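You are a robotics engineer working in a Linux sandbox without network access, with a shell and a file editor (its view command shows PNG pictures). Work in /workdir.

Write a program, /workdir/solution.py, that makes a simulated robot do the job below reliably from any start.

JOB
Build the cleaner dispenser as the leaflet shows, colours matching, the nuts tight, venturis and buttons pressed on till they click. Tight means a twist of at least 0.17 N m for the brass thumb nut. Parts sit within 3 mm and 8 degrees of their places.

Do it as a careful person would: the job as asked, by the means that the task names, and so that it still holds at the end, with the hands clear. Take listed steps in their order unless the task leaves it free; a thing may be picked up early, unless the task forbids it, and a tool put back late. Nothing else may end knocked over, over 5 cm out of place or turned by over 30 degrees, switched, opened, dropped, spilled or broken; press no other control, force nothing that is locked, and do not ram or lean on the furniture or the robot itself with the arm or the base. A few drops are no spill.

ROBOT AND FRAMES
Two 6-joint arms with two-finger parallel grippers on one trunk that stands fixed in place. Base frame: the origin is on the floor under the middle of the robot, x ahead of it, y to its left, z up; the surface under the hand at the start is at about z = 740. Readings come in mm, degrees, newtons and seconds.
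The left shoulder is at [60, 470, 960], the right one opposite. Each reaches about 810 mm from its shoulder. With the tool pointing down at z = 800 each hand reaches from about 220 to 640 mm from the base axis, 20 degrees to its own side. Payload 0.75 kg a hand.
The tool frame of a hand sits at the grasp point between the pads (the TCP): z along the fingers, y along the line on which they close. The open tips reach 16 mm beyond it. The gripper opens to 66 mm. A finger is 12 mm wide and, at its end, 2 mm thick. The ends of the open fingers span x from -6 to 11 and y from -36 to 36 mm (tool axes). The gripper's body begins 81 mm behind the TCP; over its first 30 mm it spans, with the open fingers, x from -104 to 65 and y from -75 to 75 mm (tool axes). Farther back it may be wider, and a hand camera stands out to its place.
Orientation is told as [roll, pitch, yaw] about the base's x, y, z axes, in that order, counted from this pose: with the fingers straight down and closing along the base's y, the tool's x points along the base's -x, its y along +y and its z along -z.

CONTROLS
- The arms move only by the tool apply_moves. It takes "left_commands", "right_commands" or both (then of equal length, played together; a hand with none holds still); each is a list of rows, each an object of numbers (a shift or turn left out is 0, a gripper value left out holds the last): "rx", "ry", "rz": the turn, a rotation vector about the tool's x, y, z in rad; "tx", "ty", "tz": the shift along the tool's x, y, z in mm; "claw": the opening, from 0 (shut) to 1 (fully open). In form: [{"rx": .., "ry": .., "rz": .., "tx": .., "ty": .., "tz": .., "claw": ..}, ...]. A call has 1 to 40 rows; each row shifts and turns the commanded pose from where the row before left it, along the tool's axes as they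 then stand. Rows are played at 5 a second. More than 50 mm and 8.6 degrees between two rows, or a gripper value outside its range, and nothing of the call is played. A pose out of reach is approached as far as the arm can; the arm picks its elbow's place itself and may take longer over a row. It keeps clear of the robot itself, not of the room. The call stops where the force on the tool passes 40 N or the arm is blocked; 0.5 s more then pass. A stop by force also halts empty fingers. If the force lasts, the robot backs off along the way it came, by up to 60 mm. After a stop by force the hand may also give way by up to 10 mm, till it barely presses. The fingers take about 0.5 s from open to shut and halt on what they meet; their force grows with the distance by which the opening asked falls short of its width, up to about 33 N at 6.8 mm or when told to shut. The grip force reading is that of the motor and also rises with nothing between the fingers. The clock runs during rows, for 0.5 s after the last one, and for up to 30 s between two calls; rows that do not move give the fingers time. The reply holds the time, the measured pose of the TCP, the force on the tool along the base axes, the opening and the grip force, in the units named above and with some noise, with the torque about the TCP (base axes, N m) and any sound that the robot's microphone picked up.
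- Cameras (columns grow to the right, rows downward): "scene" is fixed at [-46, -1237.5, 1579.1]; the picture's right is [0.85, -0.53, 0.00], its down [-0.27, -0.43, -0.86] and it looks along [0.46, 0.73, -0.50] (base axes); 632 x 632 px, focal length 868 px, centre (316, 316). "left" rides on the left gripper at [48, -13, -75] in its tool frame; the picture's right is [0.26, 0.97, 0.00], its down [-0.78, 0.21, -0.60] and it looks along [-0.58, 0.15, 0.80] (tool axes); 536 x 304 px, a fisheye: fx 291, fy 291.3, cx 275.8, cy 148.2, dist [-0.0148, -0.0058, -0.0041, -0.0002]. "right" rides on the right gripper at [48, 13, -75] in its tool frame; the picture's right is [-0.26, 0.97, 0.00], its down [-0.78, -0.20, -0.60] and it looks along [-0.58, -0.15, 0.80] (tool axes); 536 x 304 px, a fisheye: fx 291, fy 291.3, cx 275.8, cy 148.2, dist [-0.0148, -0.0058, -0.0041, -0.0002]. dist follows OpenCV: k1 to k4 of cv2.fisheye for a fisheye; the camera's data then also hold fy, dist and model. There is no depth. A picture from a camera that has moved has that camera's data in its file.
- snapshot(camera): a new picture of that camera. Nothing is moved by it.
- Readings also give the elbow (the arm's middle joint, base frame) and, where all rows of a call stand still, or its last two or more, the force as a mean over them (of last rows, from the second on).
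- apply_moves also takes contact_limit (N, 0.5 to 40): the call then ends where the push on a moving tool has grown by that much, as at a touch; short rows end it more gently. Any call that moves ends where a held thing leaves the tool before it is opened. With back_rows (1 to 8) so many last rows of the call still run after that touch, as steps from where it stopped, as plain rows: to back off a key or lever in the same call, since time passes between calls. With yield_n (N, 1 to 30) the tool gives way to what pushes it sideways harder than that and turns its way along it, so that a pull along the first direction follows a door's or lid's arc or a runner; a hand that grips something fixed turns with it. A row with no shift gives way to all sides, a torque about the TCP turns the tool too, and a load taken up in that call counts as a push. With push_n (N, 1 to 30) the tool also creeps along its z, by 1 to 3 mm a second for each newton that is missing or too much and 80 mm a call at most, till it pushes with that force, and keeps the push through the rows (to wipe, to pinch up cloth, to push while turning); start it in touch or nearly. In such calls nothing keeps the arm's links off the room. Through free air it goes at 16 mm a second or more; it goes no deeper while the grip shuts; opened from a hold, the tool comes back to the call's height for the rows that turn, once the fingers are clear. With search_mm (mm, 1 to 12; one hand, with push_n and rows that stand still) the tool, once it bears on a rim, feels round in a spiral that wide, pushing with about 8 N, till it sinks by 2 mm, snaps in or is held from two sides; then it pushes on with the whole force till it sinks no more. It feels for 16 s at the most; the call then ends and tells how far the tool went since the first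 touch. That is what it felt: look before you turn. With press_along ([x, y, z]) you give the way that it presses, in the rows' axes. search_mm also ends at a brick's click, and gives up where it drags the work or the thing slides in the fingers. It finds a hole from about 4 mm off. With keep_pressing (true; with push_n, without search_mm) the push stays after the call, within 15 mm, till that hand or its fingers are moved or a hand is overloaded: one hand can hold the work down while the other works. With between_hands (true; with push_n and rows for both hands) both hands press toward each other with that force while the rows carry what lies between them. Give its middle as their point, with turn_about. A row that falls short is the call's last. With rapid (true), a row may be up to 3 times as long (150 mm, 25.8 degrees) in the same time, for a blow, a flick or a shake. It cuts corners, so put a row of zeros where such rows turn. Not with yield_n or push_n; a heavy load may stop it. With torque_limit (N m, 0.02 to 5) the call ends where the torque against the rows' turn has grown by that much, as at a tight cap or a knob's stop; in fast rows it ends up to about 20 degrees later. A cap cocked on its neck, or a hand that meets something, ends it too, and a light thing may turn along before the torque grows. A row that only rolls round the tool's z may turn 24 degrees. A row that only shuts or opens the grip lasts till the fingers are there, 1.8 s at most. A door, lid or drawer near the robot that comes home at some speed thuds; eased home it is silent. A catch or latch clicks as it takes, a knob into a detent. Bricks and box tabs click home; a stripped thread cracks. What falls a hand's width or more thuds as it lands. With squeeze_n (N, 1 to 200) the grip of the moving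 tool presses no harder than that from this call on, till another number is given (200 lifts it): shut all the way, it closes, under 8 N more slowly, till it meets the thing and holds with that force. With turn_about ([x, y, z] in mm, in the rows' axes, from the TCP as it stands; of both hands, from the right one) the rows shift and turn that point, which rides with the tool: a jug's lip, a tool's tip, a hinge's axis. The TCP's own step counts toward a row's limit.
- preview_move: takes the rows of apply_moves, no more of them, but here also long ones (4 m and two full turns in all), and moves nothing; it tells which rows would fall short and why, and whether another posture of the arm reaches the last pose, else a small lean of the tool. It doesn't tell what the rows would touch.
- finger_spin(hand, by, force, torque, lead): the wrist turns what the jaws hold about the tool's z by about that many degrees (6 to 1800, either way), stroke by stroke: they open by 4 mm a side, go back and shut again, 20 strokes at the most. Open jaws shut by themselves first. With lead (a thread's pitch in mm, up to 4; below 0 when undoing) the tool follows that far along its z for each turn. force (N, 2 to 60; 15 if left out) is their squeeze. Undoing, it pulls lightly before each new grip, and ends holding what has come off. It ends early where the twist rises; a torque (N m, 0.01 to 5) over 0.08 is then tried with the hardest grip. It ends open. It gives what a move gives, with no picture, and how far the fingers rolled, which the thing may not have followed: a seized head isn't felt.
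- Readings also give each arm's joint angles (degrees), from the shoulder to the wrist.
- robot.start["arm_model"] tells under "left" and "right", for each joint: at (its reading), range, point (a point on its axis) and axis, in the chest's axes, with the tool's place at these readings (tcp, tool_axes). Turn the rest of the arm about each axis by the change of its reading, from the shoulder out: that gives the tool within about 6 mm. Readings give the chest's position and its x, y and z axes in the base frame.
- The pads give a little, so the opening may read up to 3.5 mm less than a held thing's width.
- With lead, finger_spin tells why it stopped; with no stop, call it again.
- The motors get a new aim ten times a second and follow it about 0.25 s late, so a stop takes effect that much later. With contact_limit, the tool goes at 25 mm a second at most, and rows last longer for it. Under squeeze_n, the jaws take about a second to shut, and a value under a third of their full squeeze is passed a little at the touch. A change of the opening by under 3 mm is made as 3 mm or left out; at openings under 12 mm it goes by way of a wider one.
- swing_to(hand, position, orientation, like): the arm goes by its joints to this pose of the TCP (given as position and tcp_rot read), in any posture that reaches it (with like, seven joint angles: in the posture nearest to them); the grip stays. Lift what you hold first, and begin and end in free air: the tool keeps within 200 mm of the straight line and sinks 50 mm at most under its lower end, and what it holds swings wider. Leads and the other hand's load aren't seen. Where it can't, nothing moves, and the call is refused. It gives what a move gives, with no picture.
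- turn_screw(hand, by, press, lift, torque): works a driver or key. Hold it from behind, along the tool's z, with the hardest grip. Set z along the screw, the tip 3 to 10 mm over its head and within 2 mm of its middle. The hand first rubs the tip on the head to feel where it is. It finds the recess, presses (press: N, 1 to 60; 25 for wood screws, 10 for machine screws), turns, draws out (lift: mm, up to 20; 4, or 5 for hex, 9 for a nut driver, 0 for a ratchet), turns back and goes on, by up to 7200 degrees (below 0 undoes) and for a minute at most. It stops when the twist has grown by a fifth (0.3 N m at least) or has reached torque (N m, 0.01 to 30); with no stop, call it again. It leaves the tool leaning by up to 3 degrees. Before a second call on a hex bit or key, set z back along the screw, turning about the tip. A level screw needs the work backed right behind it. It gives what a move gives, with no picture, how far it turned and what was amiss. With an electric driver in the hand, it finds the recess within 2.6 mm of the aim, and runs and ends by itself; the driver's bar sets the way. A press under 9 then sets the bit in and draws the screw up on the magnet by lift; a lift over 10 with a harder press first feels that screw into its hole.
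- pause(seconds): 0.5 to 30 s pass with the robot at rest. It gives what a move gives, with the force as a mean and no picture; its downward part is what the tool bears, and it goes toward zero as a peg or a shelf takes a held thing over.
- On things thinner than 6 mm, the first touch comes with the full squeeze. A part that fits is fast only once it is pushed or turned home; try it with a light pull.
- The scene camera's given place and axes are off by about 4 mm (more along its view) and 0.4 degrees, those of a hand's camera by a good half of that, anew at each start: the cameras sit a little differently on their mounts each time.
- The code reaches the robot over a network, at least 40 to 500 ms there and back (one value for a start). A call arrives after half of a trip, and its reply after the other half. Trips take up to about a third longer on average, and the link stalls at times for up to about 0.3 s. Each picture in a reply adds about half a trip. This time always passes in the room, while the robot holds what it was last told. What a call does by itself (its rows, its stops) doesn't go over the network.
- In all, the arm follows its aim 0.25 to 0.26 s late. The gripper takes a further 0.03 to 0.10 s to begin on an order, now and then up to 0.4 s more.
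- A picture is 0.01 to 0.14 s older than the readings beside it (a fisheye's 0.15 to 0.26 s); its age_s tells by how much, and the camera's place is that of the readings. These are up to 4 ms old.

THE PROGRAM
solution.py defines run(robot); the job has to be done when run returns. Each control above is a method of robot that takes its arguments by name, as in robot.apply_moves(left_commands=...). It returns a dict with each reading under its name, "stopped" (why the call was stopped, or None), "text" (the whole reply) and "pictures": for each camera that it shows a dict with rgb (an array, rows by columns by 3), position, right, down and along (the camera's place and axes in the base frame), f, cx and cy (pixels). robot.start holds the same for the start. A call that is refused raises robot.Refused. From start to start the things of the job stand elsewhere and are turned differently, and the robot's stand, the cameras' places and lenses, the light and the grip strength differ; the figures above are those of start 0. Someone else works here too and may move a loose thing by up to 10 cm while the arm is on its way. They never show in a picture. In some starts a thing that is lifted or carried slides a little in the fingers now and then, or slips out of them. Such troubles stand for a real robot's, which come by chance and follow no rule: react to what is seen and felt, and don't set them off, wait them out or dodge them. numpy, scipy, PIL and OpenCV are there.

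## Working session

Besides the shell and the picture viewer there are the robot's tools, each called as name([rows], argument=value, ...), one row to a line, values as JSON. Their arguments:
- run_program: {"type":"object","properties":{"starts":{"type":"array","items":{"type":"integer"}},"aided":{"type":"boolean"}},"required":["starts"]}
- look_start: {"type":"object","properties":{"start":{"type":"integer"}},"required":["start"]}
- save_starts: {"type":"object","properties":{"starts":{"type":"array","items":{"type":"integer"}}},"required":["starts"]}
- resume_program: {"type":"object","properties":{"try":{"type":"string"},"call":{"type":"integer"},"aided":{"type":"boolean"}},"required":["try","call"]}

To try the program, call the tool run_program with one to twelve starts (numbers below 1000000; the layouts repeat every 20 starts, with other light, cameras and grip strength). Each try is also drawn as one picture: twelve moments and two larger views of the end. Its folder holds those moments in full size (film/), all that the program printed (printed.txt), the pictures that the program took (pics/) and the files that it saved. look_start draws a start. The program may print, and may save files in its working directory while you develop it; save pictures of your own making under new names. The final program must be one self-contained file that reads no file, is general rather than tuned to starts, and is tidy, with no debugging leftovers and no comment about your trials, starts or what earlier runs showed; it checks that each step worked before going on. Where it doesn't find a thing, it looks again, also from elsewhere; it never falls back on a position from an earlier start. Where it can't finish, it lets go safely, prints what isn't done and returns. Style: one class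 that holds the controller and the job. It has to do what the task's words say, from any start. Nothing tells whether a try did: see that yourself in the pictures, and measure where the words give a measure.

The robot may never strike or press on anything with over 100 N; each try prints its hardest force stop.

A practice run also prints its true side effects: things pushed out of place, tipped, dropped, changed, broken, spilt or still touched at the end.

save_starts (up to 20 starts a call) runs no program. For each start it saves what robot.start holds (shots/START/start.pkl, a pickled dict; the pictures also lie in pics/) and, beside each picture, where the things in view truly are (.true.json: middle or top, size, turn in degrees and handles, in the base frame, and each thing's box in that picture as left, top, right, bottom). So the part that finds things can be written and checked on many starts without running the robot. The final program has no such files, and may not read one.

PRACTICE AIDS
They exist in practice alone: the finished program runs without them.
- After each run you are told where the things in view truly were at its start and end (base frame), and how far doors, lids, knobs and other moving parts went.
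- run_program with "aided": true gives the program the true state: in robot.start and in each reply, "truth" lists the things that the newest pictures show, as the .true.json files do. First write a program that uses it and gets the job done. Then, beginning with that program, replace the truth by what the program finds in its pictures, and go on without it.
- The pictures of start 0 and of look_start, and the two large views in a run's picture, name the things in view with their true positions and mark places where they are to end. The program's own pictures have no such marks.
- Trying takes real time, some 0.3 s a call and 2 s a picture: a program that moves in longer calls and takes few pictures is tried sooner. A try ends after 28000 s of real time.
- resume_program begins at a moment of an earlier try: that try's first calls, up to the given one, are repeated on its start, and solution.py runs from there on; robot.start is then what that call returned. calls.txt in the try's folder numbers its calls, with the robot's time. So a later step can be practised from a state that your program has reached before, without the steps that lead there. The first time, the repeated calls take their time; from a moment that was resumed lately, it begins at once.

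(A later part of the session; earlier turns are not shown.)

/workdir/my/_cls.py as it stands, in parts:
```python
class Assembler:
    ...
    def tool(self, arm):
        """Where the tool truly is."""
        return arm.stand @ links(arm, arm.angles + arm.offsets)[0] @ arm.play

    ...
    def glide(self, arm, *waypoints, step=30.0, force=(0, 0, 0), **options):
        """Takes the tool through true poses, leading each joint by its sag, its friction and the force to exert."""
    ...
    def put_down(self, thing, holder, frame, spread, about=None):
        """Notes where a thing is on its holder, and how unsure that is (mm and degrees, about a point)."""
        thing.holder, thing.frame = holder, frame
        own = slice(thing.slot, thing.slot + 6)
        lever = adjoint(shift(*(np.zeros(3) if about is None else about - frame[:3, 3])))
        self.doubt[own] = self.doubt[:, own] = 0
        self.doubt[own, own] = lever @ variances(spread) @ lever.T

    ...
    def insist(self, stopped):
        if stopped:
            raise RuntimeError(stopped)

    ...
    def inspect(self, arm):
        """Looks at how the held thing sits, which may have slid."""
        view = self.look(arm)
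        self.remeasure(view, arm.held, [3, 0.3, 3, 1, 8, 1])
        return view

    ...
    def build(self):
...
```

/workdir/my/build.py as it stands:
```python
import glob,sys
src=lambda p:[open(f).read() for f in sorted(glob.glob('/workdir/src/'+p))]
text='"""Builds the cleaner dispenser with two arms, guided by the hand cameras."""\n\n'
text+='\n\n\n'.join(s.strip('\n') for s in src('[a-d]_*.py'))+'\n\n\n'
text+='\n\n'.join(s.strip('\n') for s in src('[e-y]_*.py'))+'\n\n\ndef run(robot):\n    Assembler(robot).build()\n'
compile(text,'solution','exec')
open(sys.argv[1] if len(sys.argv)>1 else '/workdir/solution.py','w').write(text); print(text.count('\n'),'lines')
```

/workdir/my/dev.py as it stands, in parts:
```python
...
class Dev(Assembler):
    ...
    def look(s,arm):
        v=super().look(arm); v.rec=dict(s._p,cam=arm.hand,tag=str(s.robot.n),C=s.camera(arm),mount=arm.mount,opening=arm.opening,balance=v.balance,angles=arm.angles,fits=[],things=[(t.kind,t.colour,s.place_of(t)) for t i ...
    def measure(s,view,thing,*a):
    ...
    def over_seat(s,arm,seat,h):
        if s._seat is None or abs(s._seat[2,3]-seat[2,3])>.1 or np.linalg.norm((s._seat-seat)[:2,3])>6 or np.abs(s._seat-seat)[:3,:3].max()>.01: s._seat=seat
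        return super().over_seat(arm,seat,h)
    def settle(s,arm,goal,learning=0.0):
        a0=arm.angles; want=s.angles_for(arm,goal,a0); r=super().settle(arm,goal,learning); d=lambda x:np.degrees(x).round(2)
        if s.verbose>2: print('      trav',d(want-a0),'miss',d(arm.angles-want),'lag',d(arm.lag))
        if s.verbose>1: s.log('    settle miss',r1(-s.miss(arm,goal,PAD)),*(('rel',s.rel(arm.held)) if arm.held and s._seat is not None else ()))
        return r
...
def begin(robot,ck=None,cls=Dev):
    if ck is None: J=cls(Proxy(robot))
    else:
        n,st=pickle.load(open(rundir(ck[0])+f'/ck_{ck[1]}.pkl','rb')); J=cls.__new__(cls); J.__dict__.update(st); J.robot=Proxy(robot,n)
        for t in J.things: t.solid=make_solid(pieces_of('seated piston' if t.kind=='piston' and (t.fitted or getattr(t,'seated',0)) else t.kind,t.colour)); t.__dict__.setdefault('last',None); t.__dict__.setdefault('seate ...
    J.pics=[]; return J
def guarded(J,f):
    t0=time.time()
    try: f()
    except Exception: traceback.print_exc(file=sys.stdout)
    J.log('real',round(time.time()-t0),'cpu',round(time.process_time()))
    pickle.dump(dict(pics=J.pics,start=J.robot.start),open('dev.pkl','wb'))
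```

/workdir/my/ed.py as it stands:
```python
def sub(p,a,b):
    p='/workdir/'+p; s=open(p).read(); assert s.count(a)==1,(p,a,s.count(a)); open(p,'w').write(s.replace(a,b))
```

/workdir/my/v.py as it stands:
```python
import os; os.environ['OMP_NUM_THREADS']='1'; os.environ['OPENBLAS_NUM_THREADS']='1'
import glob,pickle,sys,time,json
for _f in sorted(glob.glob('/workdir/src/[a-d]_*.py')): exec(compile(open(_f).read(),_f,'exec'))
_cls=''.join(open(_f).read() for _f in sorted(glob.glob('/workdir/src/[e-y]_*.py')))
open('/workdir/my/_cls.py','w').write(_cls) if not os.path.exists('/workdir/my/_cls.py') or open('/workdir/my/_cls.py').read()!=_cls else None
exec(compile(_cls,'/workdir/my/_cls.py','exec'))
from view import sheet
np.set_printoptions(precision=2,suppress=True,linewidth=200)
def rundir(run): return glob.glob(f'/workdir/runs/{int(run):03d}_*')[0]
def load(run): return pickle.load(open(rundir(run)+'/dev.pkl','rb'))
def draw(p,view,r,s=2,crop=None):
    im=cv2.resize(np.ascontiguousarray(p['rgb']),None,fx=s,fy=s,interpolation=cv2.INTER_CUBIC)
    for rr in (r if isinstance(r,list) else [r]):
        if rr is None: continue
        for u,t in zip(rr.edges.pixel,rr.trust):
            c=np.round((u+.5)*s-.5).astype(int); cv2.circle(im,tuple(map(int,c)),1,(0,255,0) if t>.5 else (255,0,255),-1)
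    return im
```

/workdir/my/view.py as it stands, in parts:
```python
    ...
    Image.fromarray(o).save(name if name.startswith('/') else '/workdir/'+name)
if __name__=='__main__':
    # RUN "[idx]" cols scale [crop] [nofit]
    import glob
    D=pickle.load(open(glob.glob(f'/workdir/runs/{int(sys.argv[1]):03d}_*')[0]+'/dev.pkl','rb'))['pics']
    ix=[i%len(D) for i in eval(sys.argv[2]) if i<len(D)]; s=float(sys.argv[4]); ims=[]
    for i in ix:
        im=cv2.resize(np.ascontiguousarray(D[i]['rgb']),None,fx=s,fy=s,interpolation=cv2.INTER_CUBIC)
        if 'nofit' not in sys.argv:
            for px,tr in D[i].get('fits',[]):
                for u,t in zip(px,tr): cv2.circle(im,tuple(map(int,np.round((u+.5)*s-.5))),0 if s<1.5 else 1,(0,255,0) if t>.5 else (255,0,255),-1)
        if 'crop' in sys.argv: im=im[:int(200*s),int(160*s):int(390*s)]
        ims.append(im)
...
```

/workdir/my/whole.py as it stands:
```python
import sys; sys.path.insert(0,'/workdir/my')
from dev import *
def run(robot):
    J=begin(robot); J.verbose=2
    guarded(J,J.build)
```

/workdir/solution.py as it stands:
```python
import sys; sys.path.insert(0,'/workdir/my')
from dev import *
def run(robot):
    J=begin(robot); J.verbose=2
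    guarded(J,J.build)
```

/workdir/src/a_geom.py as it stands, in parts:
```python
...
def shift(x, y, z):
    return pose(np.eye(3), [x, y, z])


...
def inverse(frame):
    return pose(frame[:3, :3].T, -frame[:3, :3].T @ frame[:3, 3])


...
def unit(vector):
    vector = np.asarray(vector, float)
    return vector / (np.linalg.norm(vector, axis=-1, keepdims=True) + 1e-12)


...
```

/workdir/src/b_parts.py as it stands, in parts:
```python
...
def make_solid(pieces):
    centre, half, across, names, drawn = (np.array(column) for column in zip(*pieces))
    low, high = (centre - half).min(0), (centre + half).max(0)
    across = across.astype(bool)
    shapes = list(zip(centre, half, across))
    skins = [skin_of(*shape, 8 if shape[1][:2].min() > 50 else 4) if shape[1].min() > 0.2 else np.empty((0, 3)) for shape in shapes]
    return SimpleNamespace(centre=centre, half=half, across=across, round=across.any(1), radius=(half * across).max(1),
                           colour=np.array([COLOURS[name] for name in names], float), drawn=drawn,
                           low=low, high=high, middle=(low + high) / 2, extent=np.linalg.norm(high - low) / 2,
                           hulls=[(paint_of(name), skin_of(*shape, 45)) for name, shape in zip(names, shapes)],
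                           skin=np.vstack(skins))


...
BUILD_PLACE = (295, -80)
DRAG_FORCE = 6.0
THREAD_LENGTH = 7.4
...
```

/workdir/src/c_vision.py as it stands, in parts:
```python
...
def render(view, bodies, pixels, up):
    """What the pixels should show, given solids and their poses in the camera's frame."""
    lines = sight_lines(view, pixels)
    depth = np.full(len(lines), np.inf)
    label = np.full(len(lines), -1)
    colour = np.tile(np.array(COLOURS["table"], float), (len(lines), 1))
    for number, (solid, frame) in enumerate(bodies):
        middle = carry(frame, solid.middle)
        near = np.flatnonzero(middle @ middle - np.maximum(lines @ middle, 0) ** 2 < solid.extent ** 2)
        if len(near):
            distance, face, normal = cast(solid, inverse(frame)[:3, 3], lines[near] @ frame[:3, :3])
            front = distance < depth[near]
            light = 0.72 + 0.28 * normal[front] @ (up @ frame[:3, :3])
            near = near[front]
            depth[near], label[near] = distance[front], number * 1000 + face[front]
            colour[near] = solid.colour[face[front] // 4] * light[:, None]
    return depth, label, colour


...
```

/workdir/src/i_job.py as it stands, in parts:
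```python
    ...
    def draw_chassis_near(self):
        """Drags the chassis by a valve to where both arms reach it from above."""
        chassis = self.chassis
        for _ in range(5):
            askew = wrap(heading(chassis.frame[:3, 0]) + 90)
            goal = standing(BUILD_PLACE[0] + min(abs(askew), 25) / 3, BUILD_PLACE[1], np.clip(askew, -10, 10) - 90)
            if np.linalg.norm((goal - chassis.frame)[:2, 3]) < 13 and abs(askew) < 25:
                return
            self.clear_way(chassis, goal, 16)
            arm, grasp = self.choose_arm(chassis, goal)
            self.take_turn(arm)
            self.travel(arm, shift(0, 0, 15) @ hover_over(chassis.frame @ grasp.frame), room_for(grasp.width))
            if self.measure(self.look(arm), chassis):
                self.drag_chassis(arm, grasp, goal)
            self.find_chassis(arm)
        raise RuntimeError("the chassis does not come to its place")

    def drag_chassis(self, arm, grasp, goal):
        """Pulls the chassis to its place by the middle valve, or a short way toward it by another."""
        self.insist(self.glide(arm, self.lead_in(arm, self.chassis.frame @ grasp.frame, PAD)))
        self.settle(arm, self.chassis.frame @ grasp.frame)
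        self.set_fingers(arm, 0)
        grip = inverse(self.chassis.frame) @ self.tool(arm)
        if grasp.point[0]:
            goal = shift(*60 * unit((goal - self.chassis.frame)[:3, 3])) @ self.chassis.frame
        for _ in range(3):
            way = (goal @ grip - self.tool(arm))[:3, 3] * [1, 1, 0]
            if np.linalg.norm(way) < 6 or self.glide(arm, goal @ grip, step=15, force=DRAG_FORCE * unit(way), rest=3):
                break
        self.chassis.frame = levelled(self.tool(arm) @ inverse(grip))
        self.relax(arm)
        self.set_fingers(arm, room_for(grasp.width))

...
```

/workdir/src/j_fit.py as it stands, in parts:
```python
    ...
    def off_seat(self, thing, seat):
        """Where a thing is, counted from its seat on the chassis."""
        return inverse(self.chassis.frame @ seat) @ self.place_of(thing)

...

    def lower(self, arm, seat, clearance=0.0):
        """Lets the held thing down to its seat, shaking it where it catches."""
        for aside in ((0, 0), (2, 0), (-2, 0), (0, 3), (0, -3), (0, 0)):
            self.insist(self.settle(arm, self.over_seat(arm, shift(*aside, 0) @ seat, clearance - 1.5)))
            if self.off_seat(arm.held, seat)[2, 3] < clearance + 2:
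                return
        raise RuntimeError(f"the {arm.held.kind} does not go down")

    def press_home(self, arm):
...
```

```bash
cd /workdir; awk '/STEP draw_chassis_near/{f=1} /STEP calibrate_left/{exit} f' runs/041_start0/printed.txt | grep -v "see .* \(venturi\|piston\|tip\|spring\|button\|nut\|rack\|cover\)" | cut -c1-150 | head -70
```

```text
[43 98s] STEP draw_chassis_near
[43 98s] pick left venturi white [402.3, 67.9, 740.0, -94.5, 0.0] tilt 0 w 20 cost 1.9
[46 107s]     settle miss [1.1, -2.0, 2.9]
[50 112s]     settle miss [0.7, 0.6, 0.1]
[51 114s]   held 18.8 pt [4.3, 0.0, 12.1]
[51 114s] set_down [320.0, 135.0, 740.0, -90.0, 0.0]
[56 121s]     settle miss [-2.1, -1.4, 0.3]
[59 126s]   lies [317.7, 133.7, 740.0, -90.5, 0.0]
[62 136s]   see 21 chassis steel (0.72, 200, 3.6) d(tool) [1.1, 0.2, 0.6]
[62 136s] drag right 28 0.0 [566.5, -92.9, 740.0, -78.5, 0.0]
[65 141s]     settle miss [1.7, 4.5, 7.7]
[72 158s]   dragged [267.6, -70.5, 740.0, -77.0, 0.0]
[74 162s]   see 22 chassis steel (0.81, 370, 0.2) d(tool) [3.5, 1.7, -0.2]
[74 162s]   found [272.1, -66.1, 740.0, -72.8, 0.0]
[76 167s]   see 23 chassis steel (0.79, 224, 1.9) d(tool) [0.6, -0.6, 0.5]
[76 167s] drag right 0 0.0 [272.3, -66.7, 740.0, -72.8, 0.0]
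[79 172s]     settle miss [1.2, 1.9, 1.9]
[86 186s]   dragged [323.3, -93.9, 740.0, -78.7, 0.0]
[88 190s]   see 24 chassis steel (0.82, 374, 0.1) d(tool) [2.0, 2.9, -0.4]
[88 190s]   found [323.2, -96.5, 740.0, -73.8, 0.0]
[90 195s]   see 25 chassis steel (0.81, 237, 0.7) d(tool) [0.3, -0.2, 0.3]
[90 195s] drag right 0 0.0 [323.2, -96.8, 740.0, -73.8, 0.0]
[93 200s]     settle miss [1.9, 1.6, 1.7]
[100 214s]   dragged [278.6, -63.8, 740.0, -80.5, 0.0]
[102 218s]   see 26 chassis steel (0.81, 386, 0.1) d(tool) [0.9, 4.2, -0.4]
[102 218s]   found [280.8, -70.4, 740.0, -74.5, 0.0]
[104 222s]   see 27 chassis steel (0.8, 235, 1.5) d(tool) [0.1, -0.5, 0.5]
[104 222s] drag right 0 0.0 [281.1, -70.7, 740.0, -74.5, 0.0]
[107 227s]     settle miss [1.0, 2.0, 2.1]
[114 241s]   dragged [325.5, -96.0, 740.0, -79.5, 0.0]
[116 245s]   see 28 chassis steel (0.82, 375, 0.2) d(tool) [-1.9, -0.9, -0.2]
[116 245s]   found [325.1, -98.9, 740.0, -75.2, 0.0]
[118 250s]   see 29 chassis steel (0.81, 234, 0.8) d(tool) [0.1, -0.2, 0.3]
[118 250s] drag right 0 0.0 [325.2, -99.0, 740.0, -75.1, 0.0]
[121 255s]     settle miss [1.1, 1.4, 2.2]
[128 269s]   dragged [276.8, -65.1, 740.0, -80.3, 0.0]
[130 273s]   see 30 chassis steel (0.8, 382, 0.0) d(tool) [0.4, 4.5, 0.2]
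[130 273s]   found [278.3, -71.4, 740.0, -74.6, 0.0]
setback: the chassis does not come to its place
[130 273s] RECOVER [('left', 65.8, None), ('right', 66.1, None)] pic 31
[133 279s]   see 31 chassis steel (0.8, 227, 0.7) d(tool) [0.3, -0.2, 0.3]
[133 279s] drag right 0 0.0 [278.4, -71.6, 740.0, -74.5, 0.0]
[136 284s]     settle miss [1.5, 2.2, 1.9]
[143 298s]   dragged [307.1, -80.3, 740.0, -77.5, 0.0]
[145 302s]   see 32 chassis steel (0.83, 381, 0.0) d(tool) [1.9, 3.5, -0.2]
[145 302s]   found [314.9, -88.2, 740.0, -73.1, 0.0]
[147 307s]   see 33 chassis steel (0.8, 233, 1.1) d(tool) [0.2, -0.3, 0.4]
[147 307s] drag right 0 0.0 [315.1, -88.4, 740.0, -73.1, 0.0]
[150 312s]     settle miss [1.4, 1.5, 2.0]
[157 326s]   dragged [275.7, -67.1, 740.0, -80.4, 0.0]
[159 330s]   see 34 chassis steel (0.81, 380, 0.0) d(tool) [-0.2, -3.8, -0.1]
[159 330s]   found [278.4, -72.3, 740.0, -74.6, 0.0]
[161 335s]   see 35 chassis steel (0.81, 234, 0.9) d(tool) [-0.2, 0.0, 0.4]
[161 335s] drag right 0 0.0 [278.5, -72.1, 740.0, -74.5, 0.0]
[164 340s]     settle miss [1.1, 2.4, 2.0]
[171 353s]   dragged [326.7, -97.5, 740.0, -79.6, 0.0]
[173 357s]   see 36 chassis steel (0.82, 374, 0.1) d(tool) [-2.0, -0.6, -0.1]
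[173 357s]   found [326.3, -100.0, 740.0, -75.0, 0.0]
[175 362s]   see 37 chassis steel (0.81, 248, 0.7) d(tool) [-0.0, 0.2, 0.1]
[175 362s] drag right 0 0.0 [326.2, -100.0, 740.0, -74.9, 0.0]
[178 366s]     settle miss [1.2, 1.5, 2.1]
[185 381s]   dragged [272.9, -64.1, 740.0, -79.9, 0.0]
[187 385s]   see 38 chassis steel (0.8, 379, 0.0) d(tool) [0.2, 4.6, -0.0]
[187 385s]   found [275.3, -68.7, 740.0, -74.4, 0.0]
[189 390s]   see 39 chassis steel (0.79, 221, 0.9) d(tool) [0.2, -0.3, 0.4]
[189 390s] drag right 0 0.0 [275.5, -68.9, 740.0, -74.3, 0.0]
[192 395s]     settle miss [1.2, 1.8, 2.0]
[199 409s]   dragged [321.2, -92.2, 740.0, -78.7, 0.0]
[201 413s]   see 40 chassis steel (0.82, 368, 0.1) d(tool) [-0.1, -2.8, -0.0]
[201 413s]   found [322.1, -95.7, 740.0, -73.8, 0.0]
```

```bash
cd /workdir; cat > /tmp/e2.py <<'EOF'
import sys; sys.path.insert(0,'/workdir/my')
from ed import sub
sub('my/v.py',"def rundir(run): return glob.glob(f'/workdir/runs/{int(run):03d}_*')[0]\ndef load(run): return pickle.load(open(rundir(run)+'/dev.pkl','rb'))","from view import rundir,load")
sub('my/view.py',"if __name__=='__main__':","""import glob
def rundir(run):
    r,_,s=str(run).partition('.'); return glob.glob(f'/workdir/runs/{int(r):03d}_start{s or "*"}')[0]
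def load(run):
    D=pickle.load(open(rundir(run)+'/dev.pkl','rb'))
    for p in D['pics']:
        if 'png' in p: p['rgb']=cv2.imdecode(p['png'],1)
    return D
if __name__=='__main__':""")
sub('my/view.py',"D=pickle.load(open(glob.glob(f'/workdir/runs/{int(sys.argv[1]):03d}_*')[0]+'/dev.pkl','rb'))['pics']","D=load(sys.argv[1])['pics']")
sub('my/dev.py',"s.pics.append(v.rec); return v","v.rec['png']=cv2.imencode('.png',np.asarray(v.rec.pop('rgb')))[1]; s.pics.append(v.rec); return v")
EOF
python3 /tmp/e2.py; cd my; python3 view.py 41.1 "[105,108,109,117]" 4 2 crop
```

```text
(no output)
```

View /workdir/my/a.png

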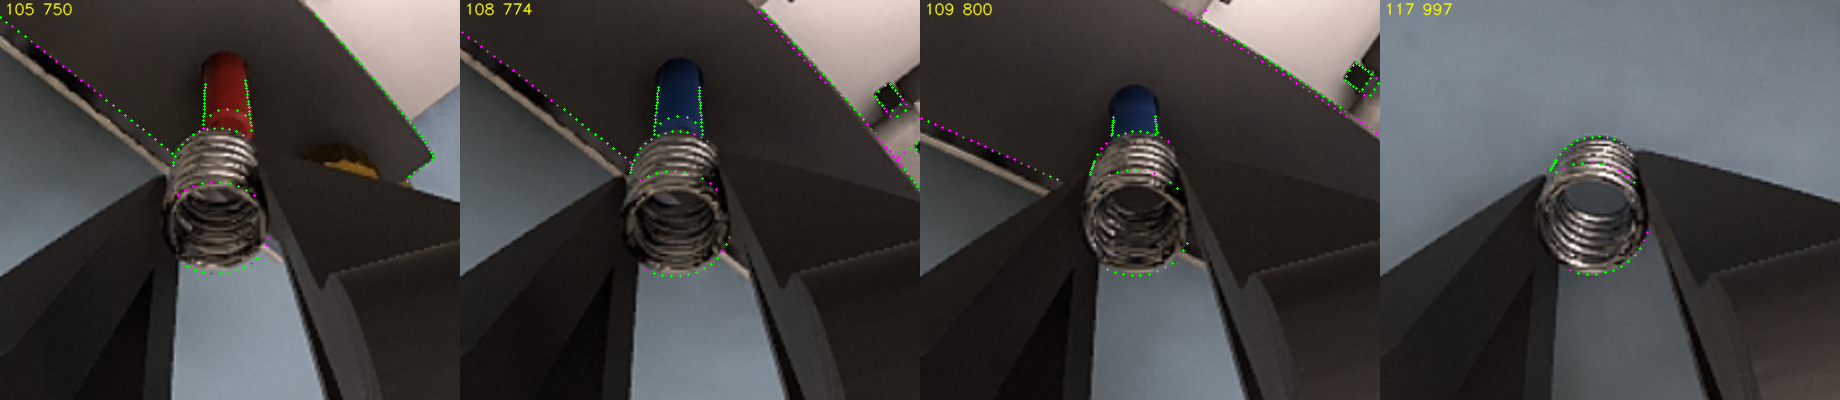

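```bash
cd /workdir; cat > /tmp/e3.py <<'EOF'
import sys; sys.path.insert(0,'/workdir/my')
from ed import sub
sub('src/c_vision.py',"light = 0.72 + 0.28 * normal[front] @ (up @ frame[:3, :3])","light = 0.72 + solid.shading * normal[front] @ (up @ frame[:3, :3])")
sub('src/b_parts.py',"drawn=drawn,\n","drawn=drawn,\n                           shading=0.0 if \"wire\" in names else 0.28,\n")
sub('src/i_job.py',"""        for _ in range(3):
            way = (goal @ grip - self.tool(arm))[:3, 3] * [1, 1, 0]
            if np.linalg.norm(way) < 6 or self.glide(arm, goal @ grip, step=15, force=DRAG_FORCE * unit(way), rest=3):
""","""        for force in DRAGGING_FORCES:
            way = (goal @ grip - self.tool(arm))[:3, 3] * [1, 1, 0]
            if np.linalg.norm(way) < 9 or self.glide(arm, goal @ grip, step=15, force=force * unit(way), rest=3):
""")
sub('src/b_parts.py',"DRAG_FORCE = 6.0","DRAGGING_FORCES = (1.0, 2.5, 4.0, 6.0, 8.0, 11.0)")
sub('src/i_job.py',"[:2, 3]) < 13 and abs(askew) < 25","[:2, 3]) < 16 and abs(askew) < 25")
sub('src/j_fit.py','''    def lower(self, arm, seat, clearance=0.0):
        """Lets the held thing down to its seat, shaking it where it catches."""
        for aside in ((0, 0), (2, 0), (-2, 0), (0, 3), (0, -3), (0, 0)):
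            self.insist(self.settle(arm, self.over_seat(arm, shift(*aside, 0) @ seat, clearance - 1.5)))
            if self.off_seat(arm.held, seat)[2, 3] < clearance + 2:
                return
        raise RuntimeError(f"the {arm.held.kind} does not go down")
''','''    def lower(self, arm, seat):
        """Lets the held thing down to its seat, shaking it where it catches."""
        for aside in ((0, 0), (2, 0), (-2, 0), (0, 3), (0, -3), (0, 0)):
            self.insist(self.settle(arm, self.over_seat(arm, shift(*aside, 0) @ seat, -1.5)))
            if self.off_seat(arm.held, seat)[2, 3] < 2:
                return
        if self.off_seat(arm.held, seat)[2, 3] > 6:
            raise RuntimeError(f"the {arm.held.kind} does not go down")
''')
sub('my/dev.py',"'cpu',round(time.process_time()))","'cpu',round(time.process_time()),'MB',__import__('resource').getrusage(0).ru_maxrss//1024)")
EOF
python3 /tmp/e3.py; cd my; cat > rep.py <<'EOF'
"""replay a saved picture: restore J from a checkpoint and the picture's record"""
from dev import *
def restore(run,ck,k,D=None,held=None):
    D=D or load(run); p=D['pics'][k]
    J=begin(SimpleNamespace(start=D['start'],Refused=Exception),(run,ck)); J.pics=[]
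    arm=J.left if p['cam']=='left' else J.right
    arm.angles=p['angles']; arm.opening=p['opening']; arm.mount=p['mount']; arm.balance=p['balance']
    J.call=lambda c,**kw:{'pictures':{arm.hand:p}}; J._p=p
    return J,arm,p
EOF
cat > t40.py <<'EOF'
from rep import *
for run,ks in (('41.1',[105,108]),('41.0',[127,130])):
  D=load(run)
  for k in ks:
    for sh in (.28,0):
        J,arm,p=restore(run,'install_nut_brass_110.0' if k==ks[0] else 'install_spring_wire_-68.0',k,D)
        T=J.tool(arm); F=min((f for kd,c,f in p['things'] if kd=='spring'),key=lambda f:np.linalg.norm(f[:3,3]-T[:3,3]))
        t=[t for t in J.things if t.kind=='spring' and not t.fitted][0]; t.solid.shading=sh
        J.put_down(t,arm,inverse(T)@F,[.8,.25,.8,.4,2,.4],PAD); arm.held=t; J.verbose=2
        print(run,k,sh,end=' '); J.inspect(arm)
EOF
python3 t40.py; grep -h "see .* spring" ../runs/041_start1/printed.txt | head -20
```

```text
41.1 105 0.28 [738 0s]   see 0 spring wire (0.61, 23, 1.8) d(tool) [-0.7, -0.1, -0.3]
41.1 105 0 [738 0s]   see 0 spring wire (0.71, 19, 0.1) d(tool) [-0.2, -0.2, 0.0]
41.1 108 0.28 [762 0s]   see 0 spring wire (0.58, 22, 1.0) d(tool) [-0.4, -0.1, -0.2]
41.1 108 0 [762 0s]   see 0 spring wire (0.7, 20, 0.2) d(tool) [-0.1, -0.1, 0.2]
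41.0 127 0.28 [940 0s]   see 0 spring wire (0.54, 22, 0.1) d(tool) [-1.0, -0.0, 0.2]
41.0 127 0 [940 0s]   see 0 spring wire (0.68, 20, 1.3) d(tool) [-0.3, -0.0, 0.4]
41.0 130 0.28 [964 0s]   see 0 spring wire (0.71, 30, 0.2) d(tool) [1.2, 0.8, -3.2]
41.0 130 0 [964 0s]   see 0 spring wire (0.72, 23, 0.1) d(tool) [-0.4, 0.2, 1.1]
[37 78s]   see 14 spring wire (0.63, 17, 1.0) d(tool) [3.1, -0.1, 0.0]
[37 78s]   see 14 spring wire (0.68, 16, 0.8) d(tool) [2.7, 0.4, 0.1]
[39 82s]   see 15 spring wire None d(tool) [0.0, 0.0, 0.0]
[39 82s]   see 15 spring wire (0.69, 19, 1.9) d(tool) [0.7, -0.5, -0.2]
[41 85s]   see 16 spring wire None d(tool) [0.0, 0.0, 0.0]
[41 85s]   see 16 spring wire None d(tool) [0.0, 0.0, 0.0]
[43 88s]   see 17 spring wire (0.59, 14, 0.1) d(tool) [0.0, -0.2, 0.1]
[43 88s]   see 17 spring wire None d(tool) [0.0, 0.0, 0.0]
[45 92s]   see 18 spring wire (0.7, 19, 0.6) d(tool) [0.2, -0.2, 0.0]
[45 92s]   see 18 spring wire (0.54, 12, 0.2) d(tool) [-0.1, -0.1, -0.0]
[47 95s]   see 19 spring wire (0.68, 20, 0.4) d(tool) [0.2, 0.0, -0.2]
[47 95s]   see 19 spring wire (0.68, 21, 2.8) d(tool) [0.0, 0.4, -0.2]
[47 95s]   see 19 spring wire (0.57, 12, 0.3) d(tool) [1.6, -0.4, -0.4]
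[51 102s]   see 20 spring wire (0.68, 36, 1.1) d(tool) [0.4, -2.0, 0.0]
[57 111s]   see 21 spring wire (0.61, 25, 0.9) d(tool) [-0.5, -0.1, -0.1]
[63 118s]   see 22 spring wire (0.65, 34, 0.1) d(tool) [0.0, 0.2, 0.1]
[67 124s]   see 23 spring wire (0.72, 39, 1.1) d(tool) [-1.1, 0.2, 0.4]
[73 132s]   see 24 spring wire (0.6, 27, 0.2) d(tool) [0.1, -0.0, -0.3]
[79 139s]   see 25 spring wire (0.75, 40, 0.4) d(tool) [0.4, 0.2, 0.3]
[742 1246s]   see 104 spring wire (0.71, 38, 0.3) d(tool) [-0.1, 0.1, 0.3]
```

```bash
cd /workdir
nohup bash -c 'for i in $(seq 1 40); do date; free -m | sed -n 2p; top -b -n1 | sed -n 3p; ps -eo rss,pcpu,cmd --sort=-rss | head -9 | cut -c1-100; sleep 120; done' > /tmp/mon.txt 2>&1 &
```

```text
(no output)
```

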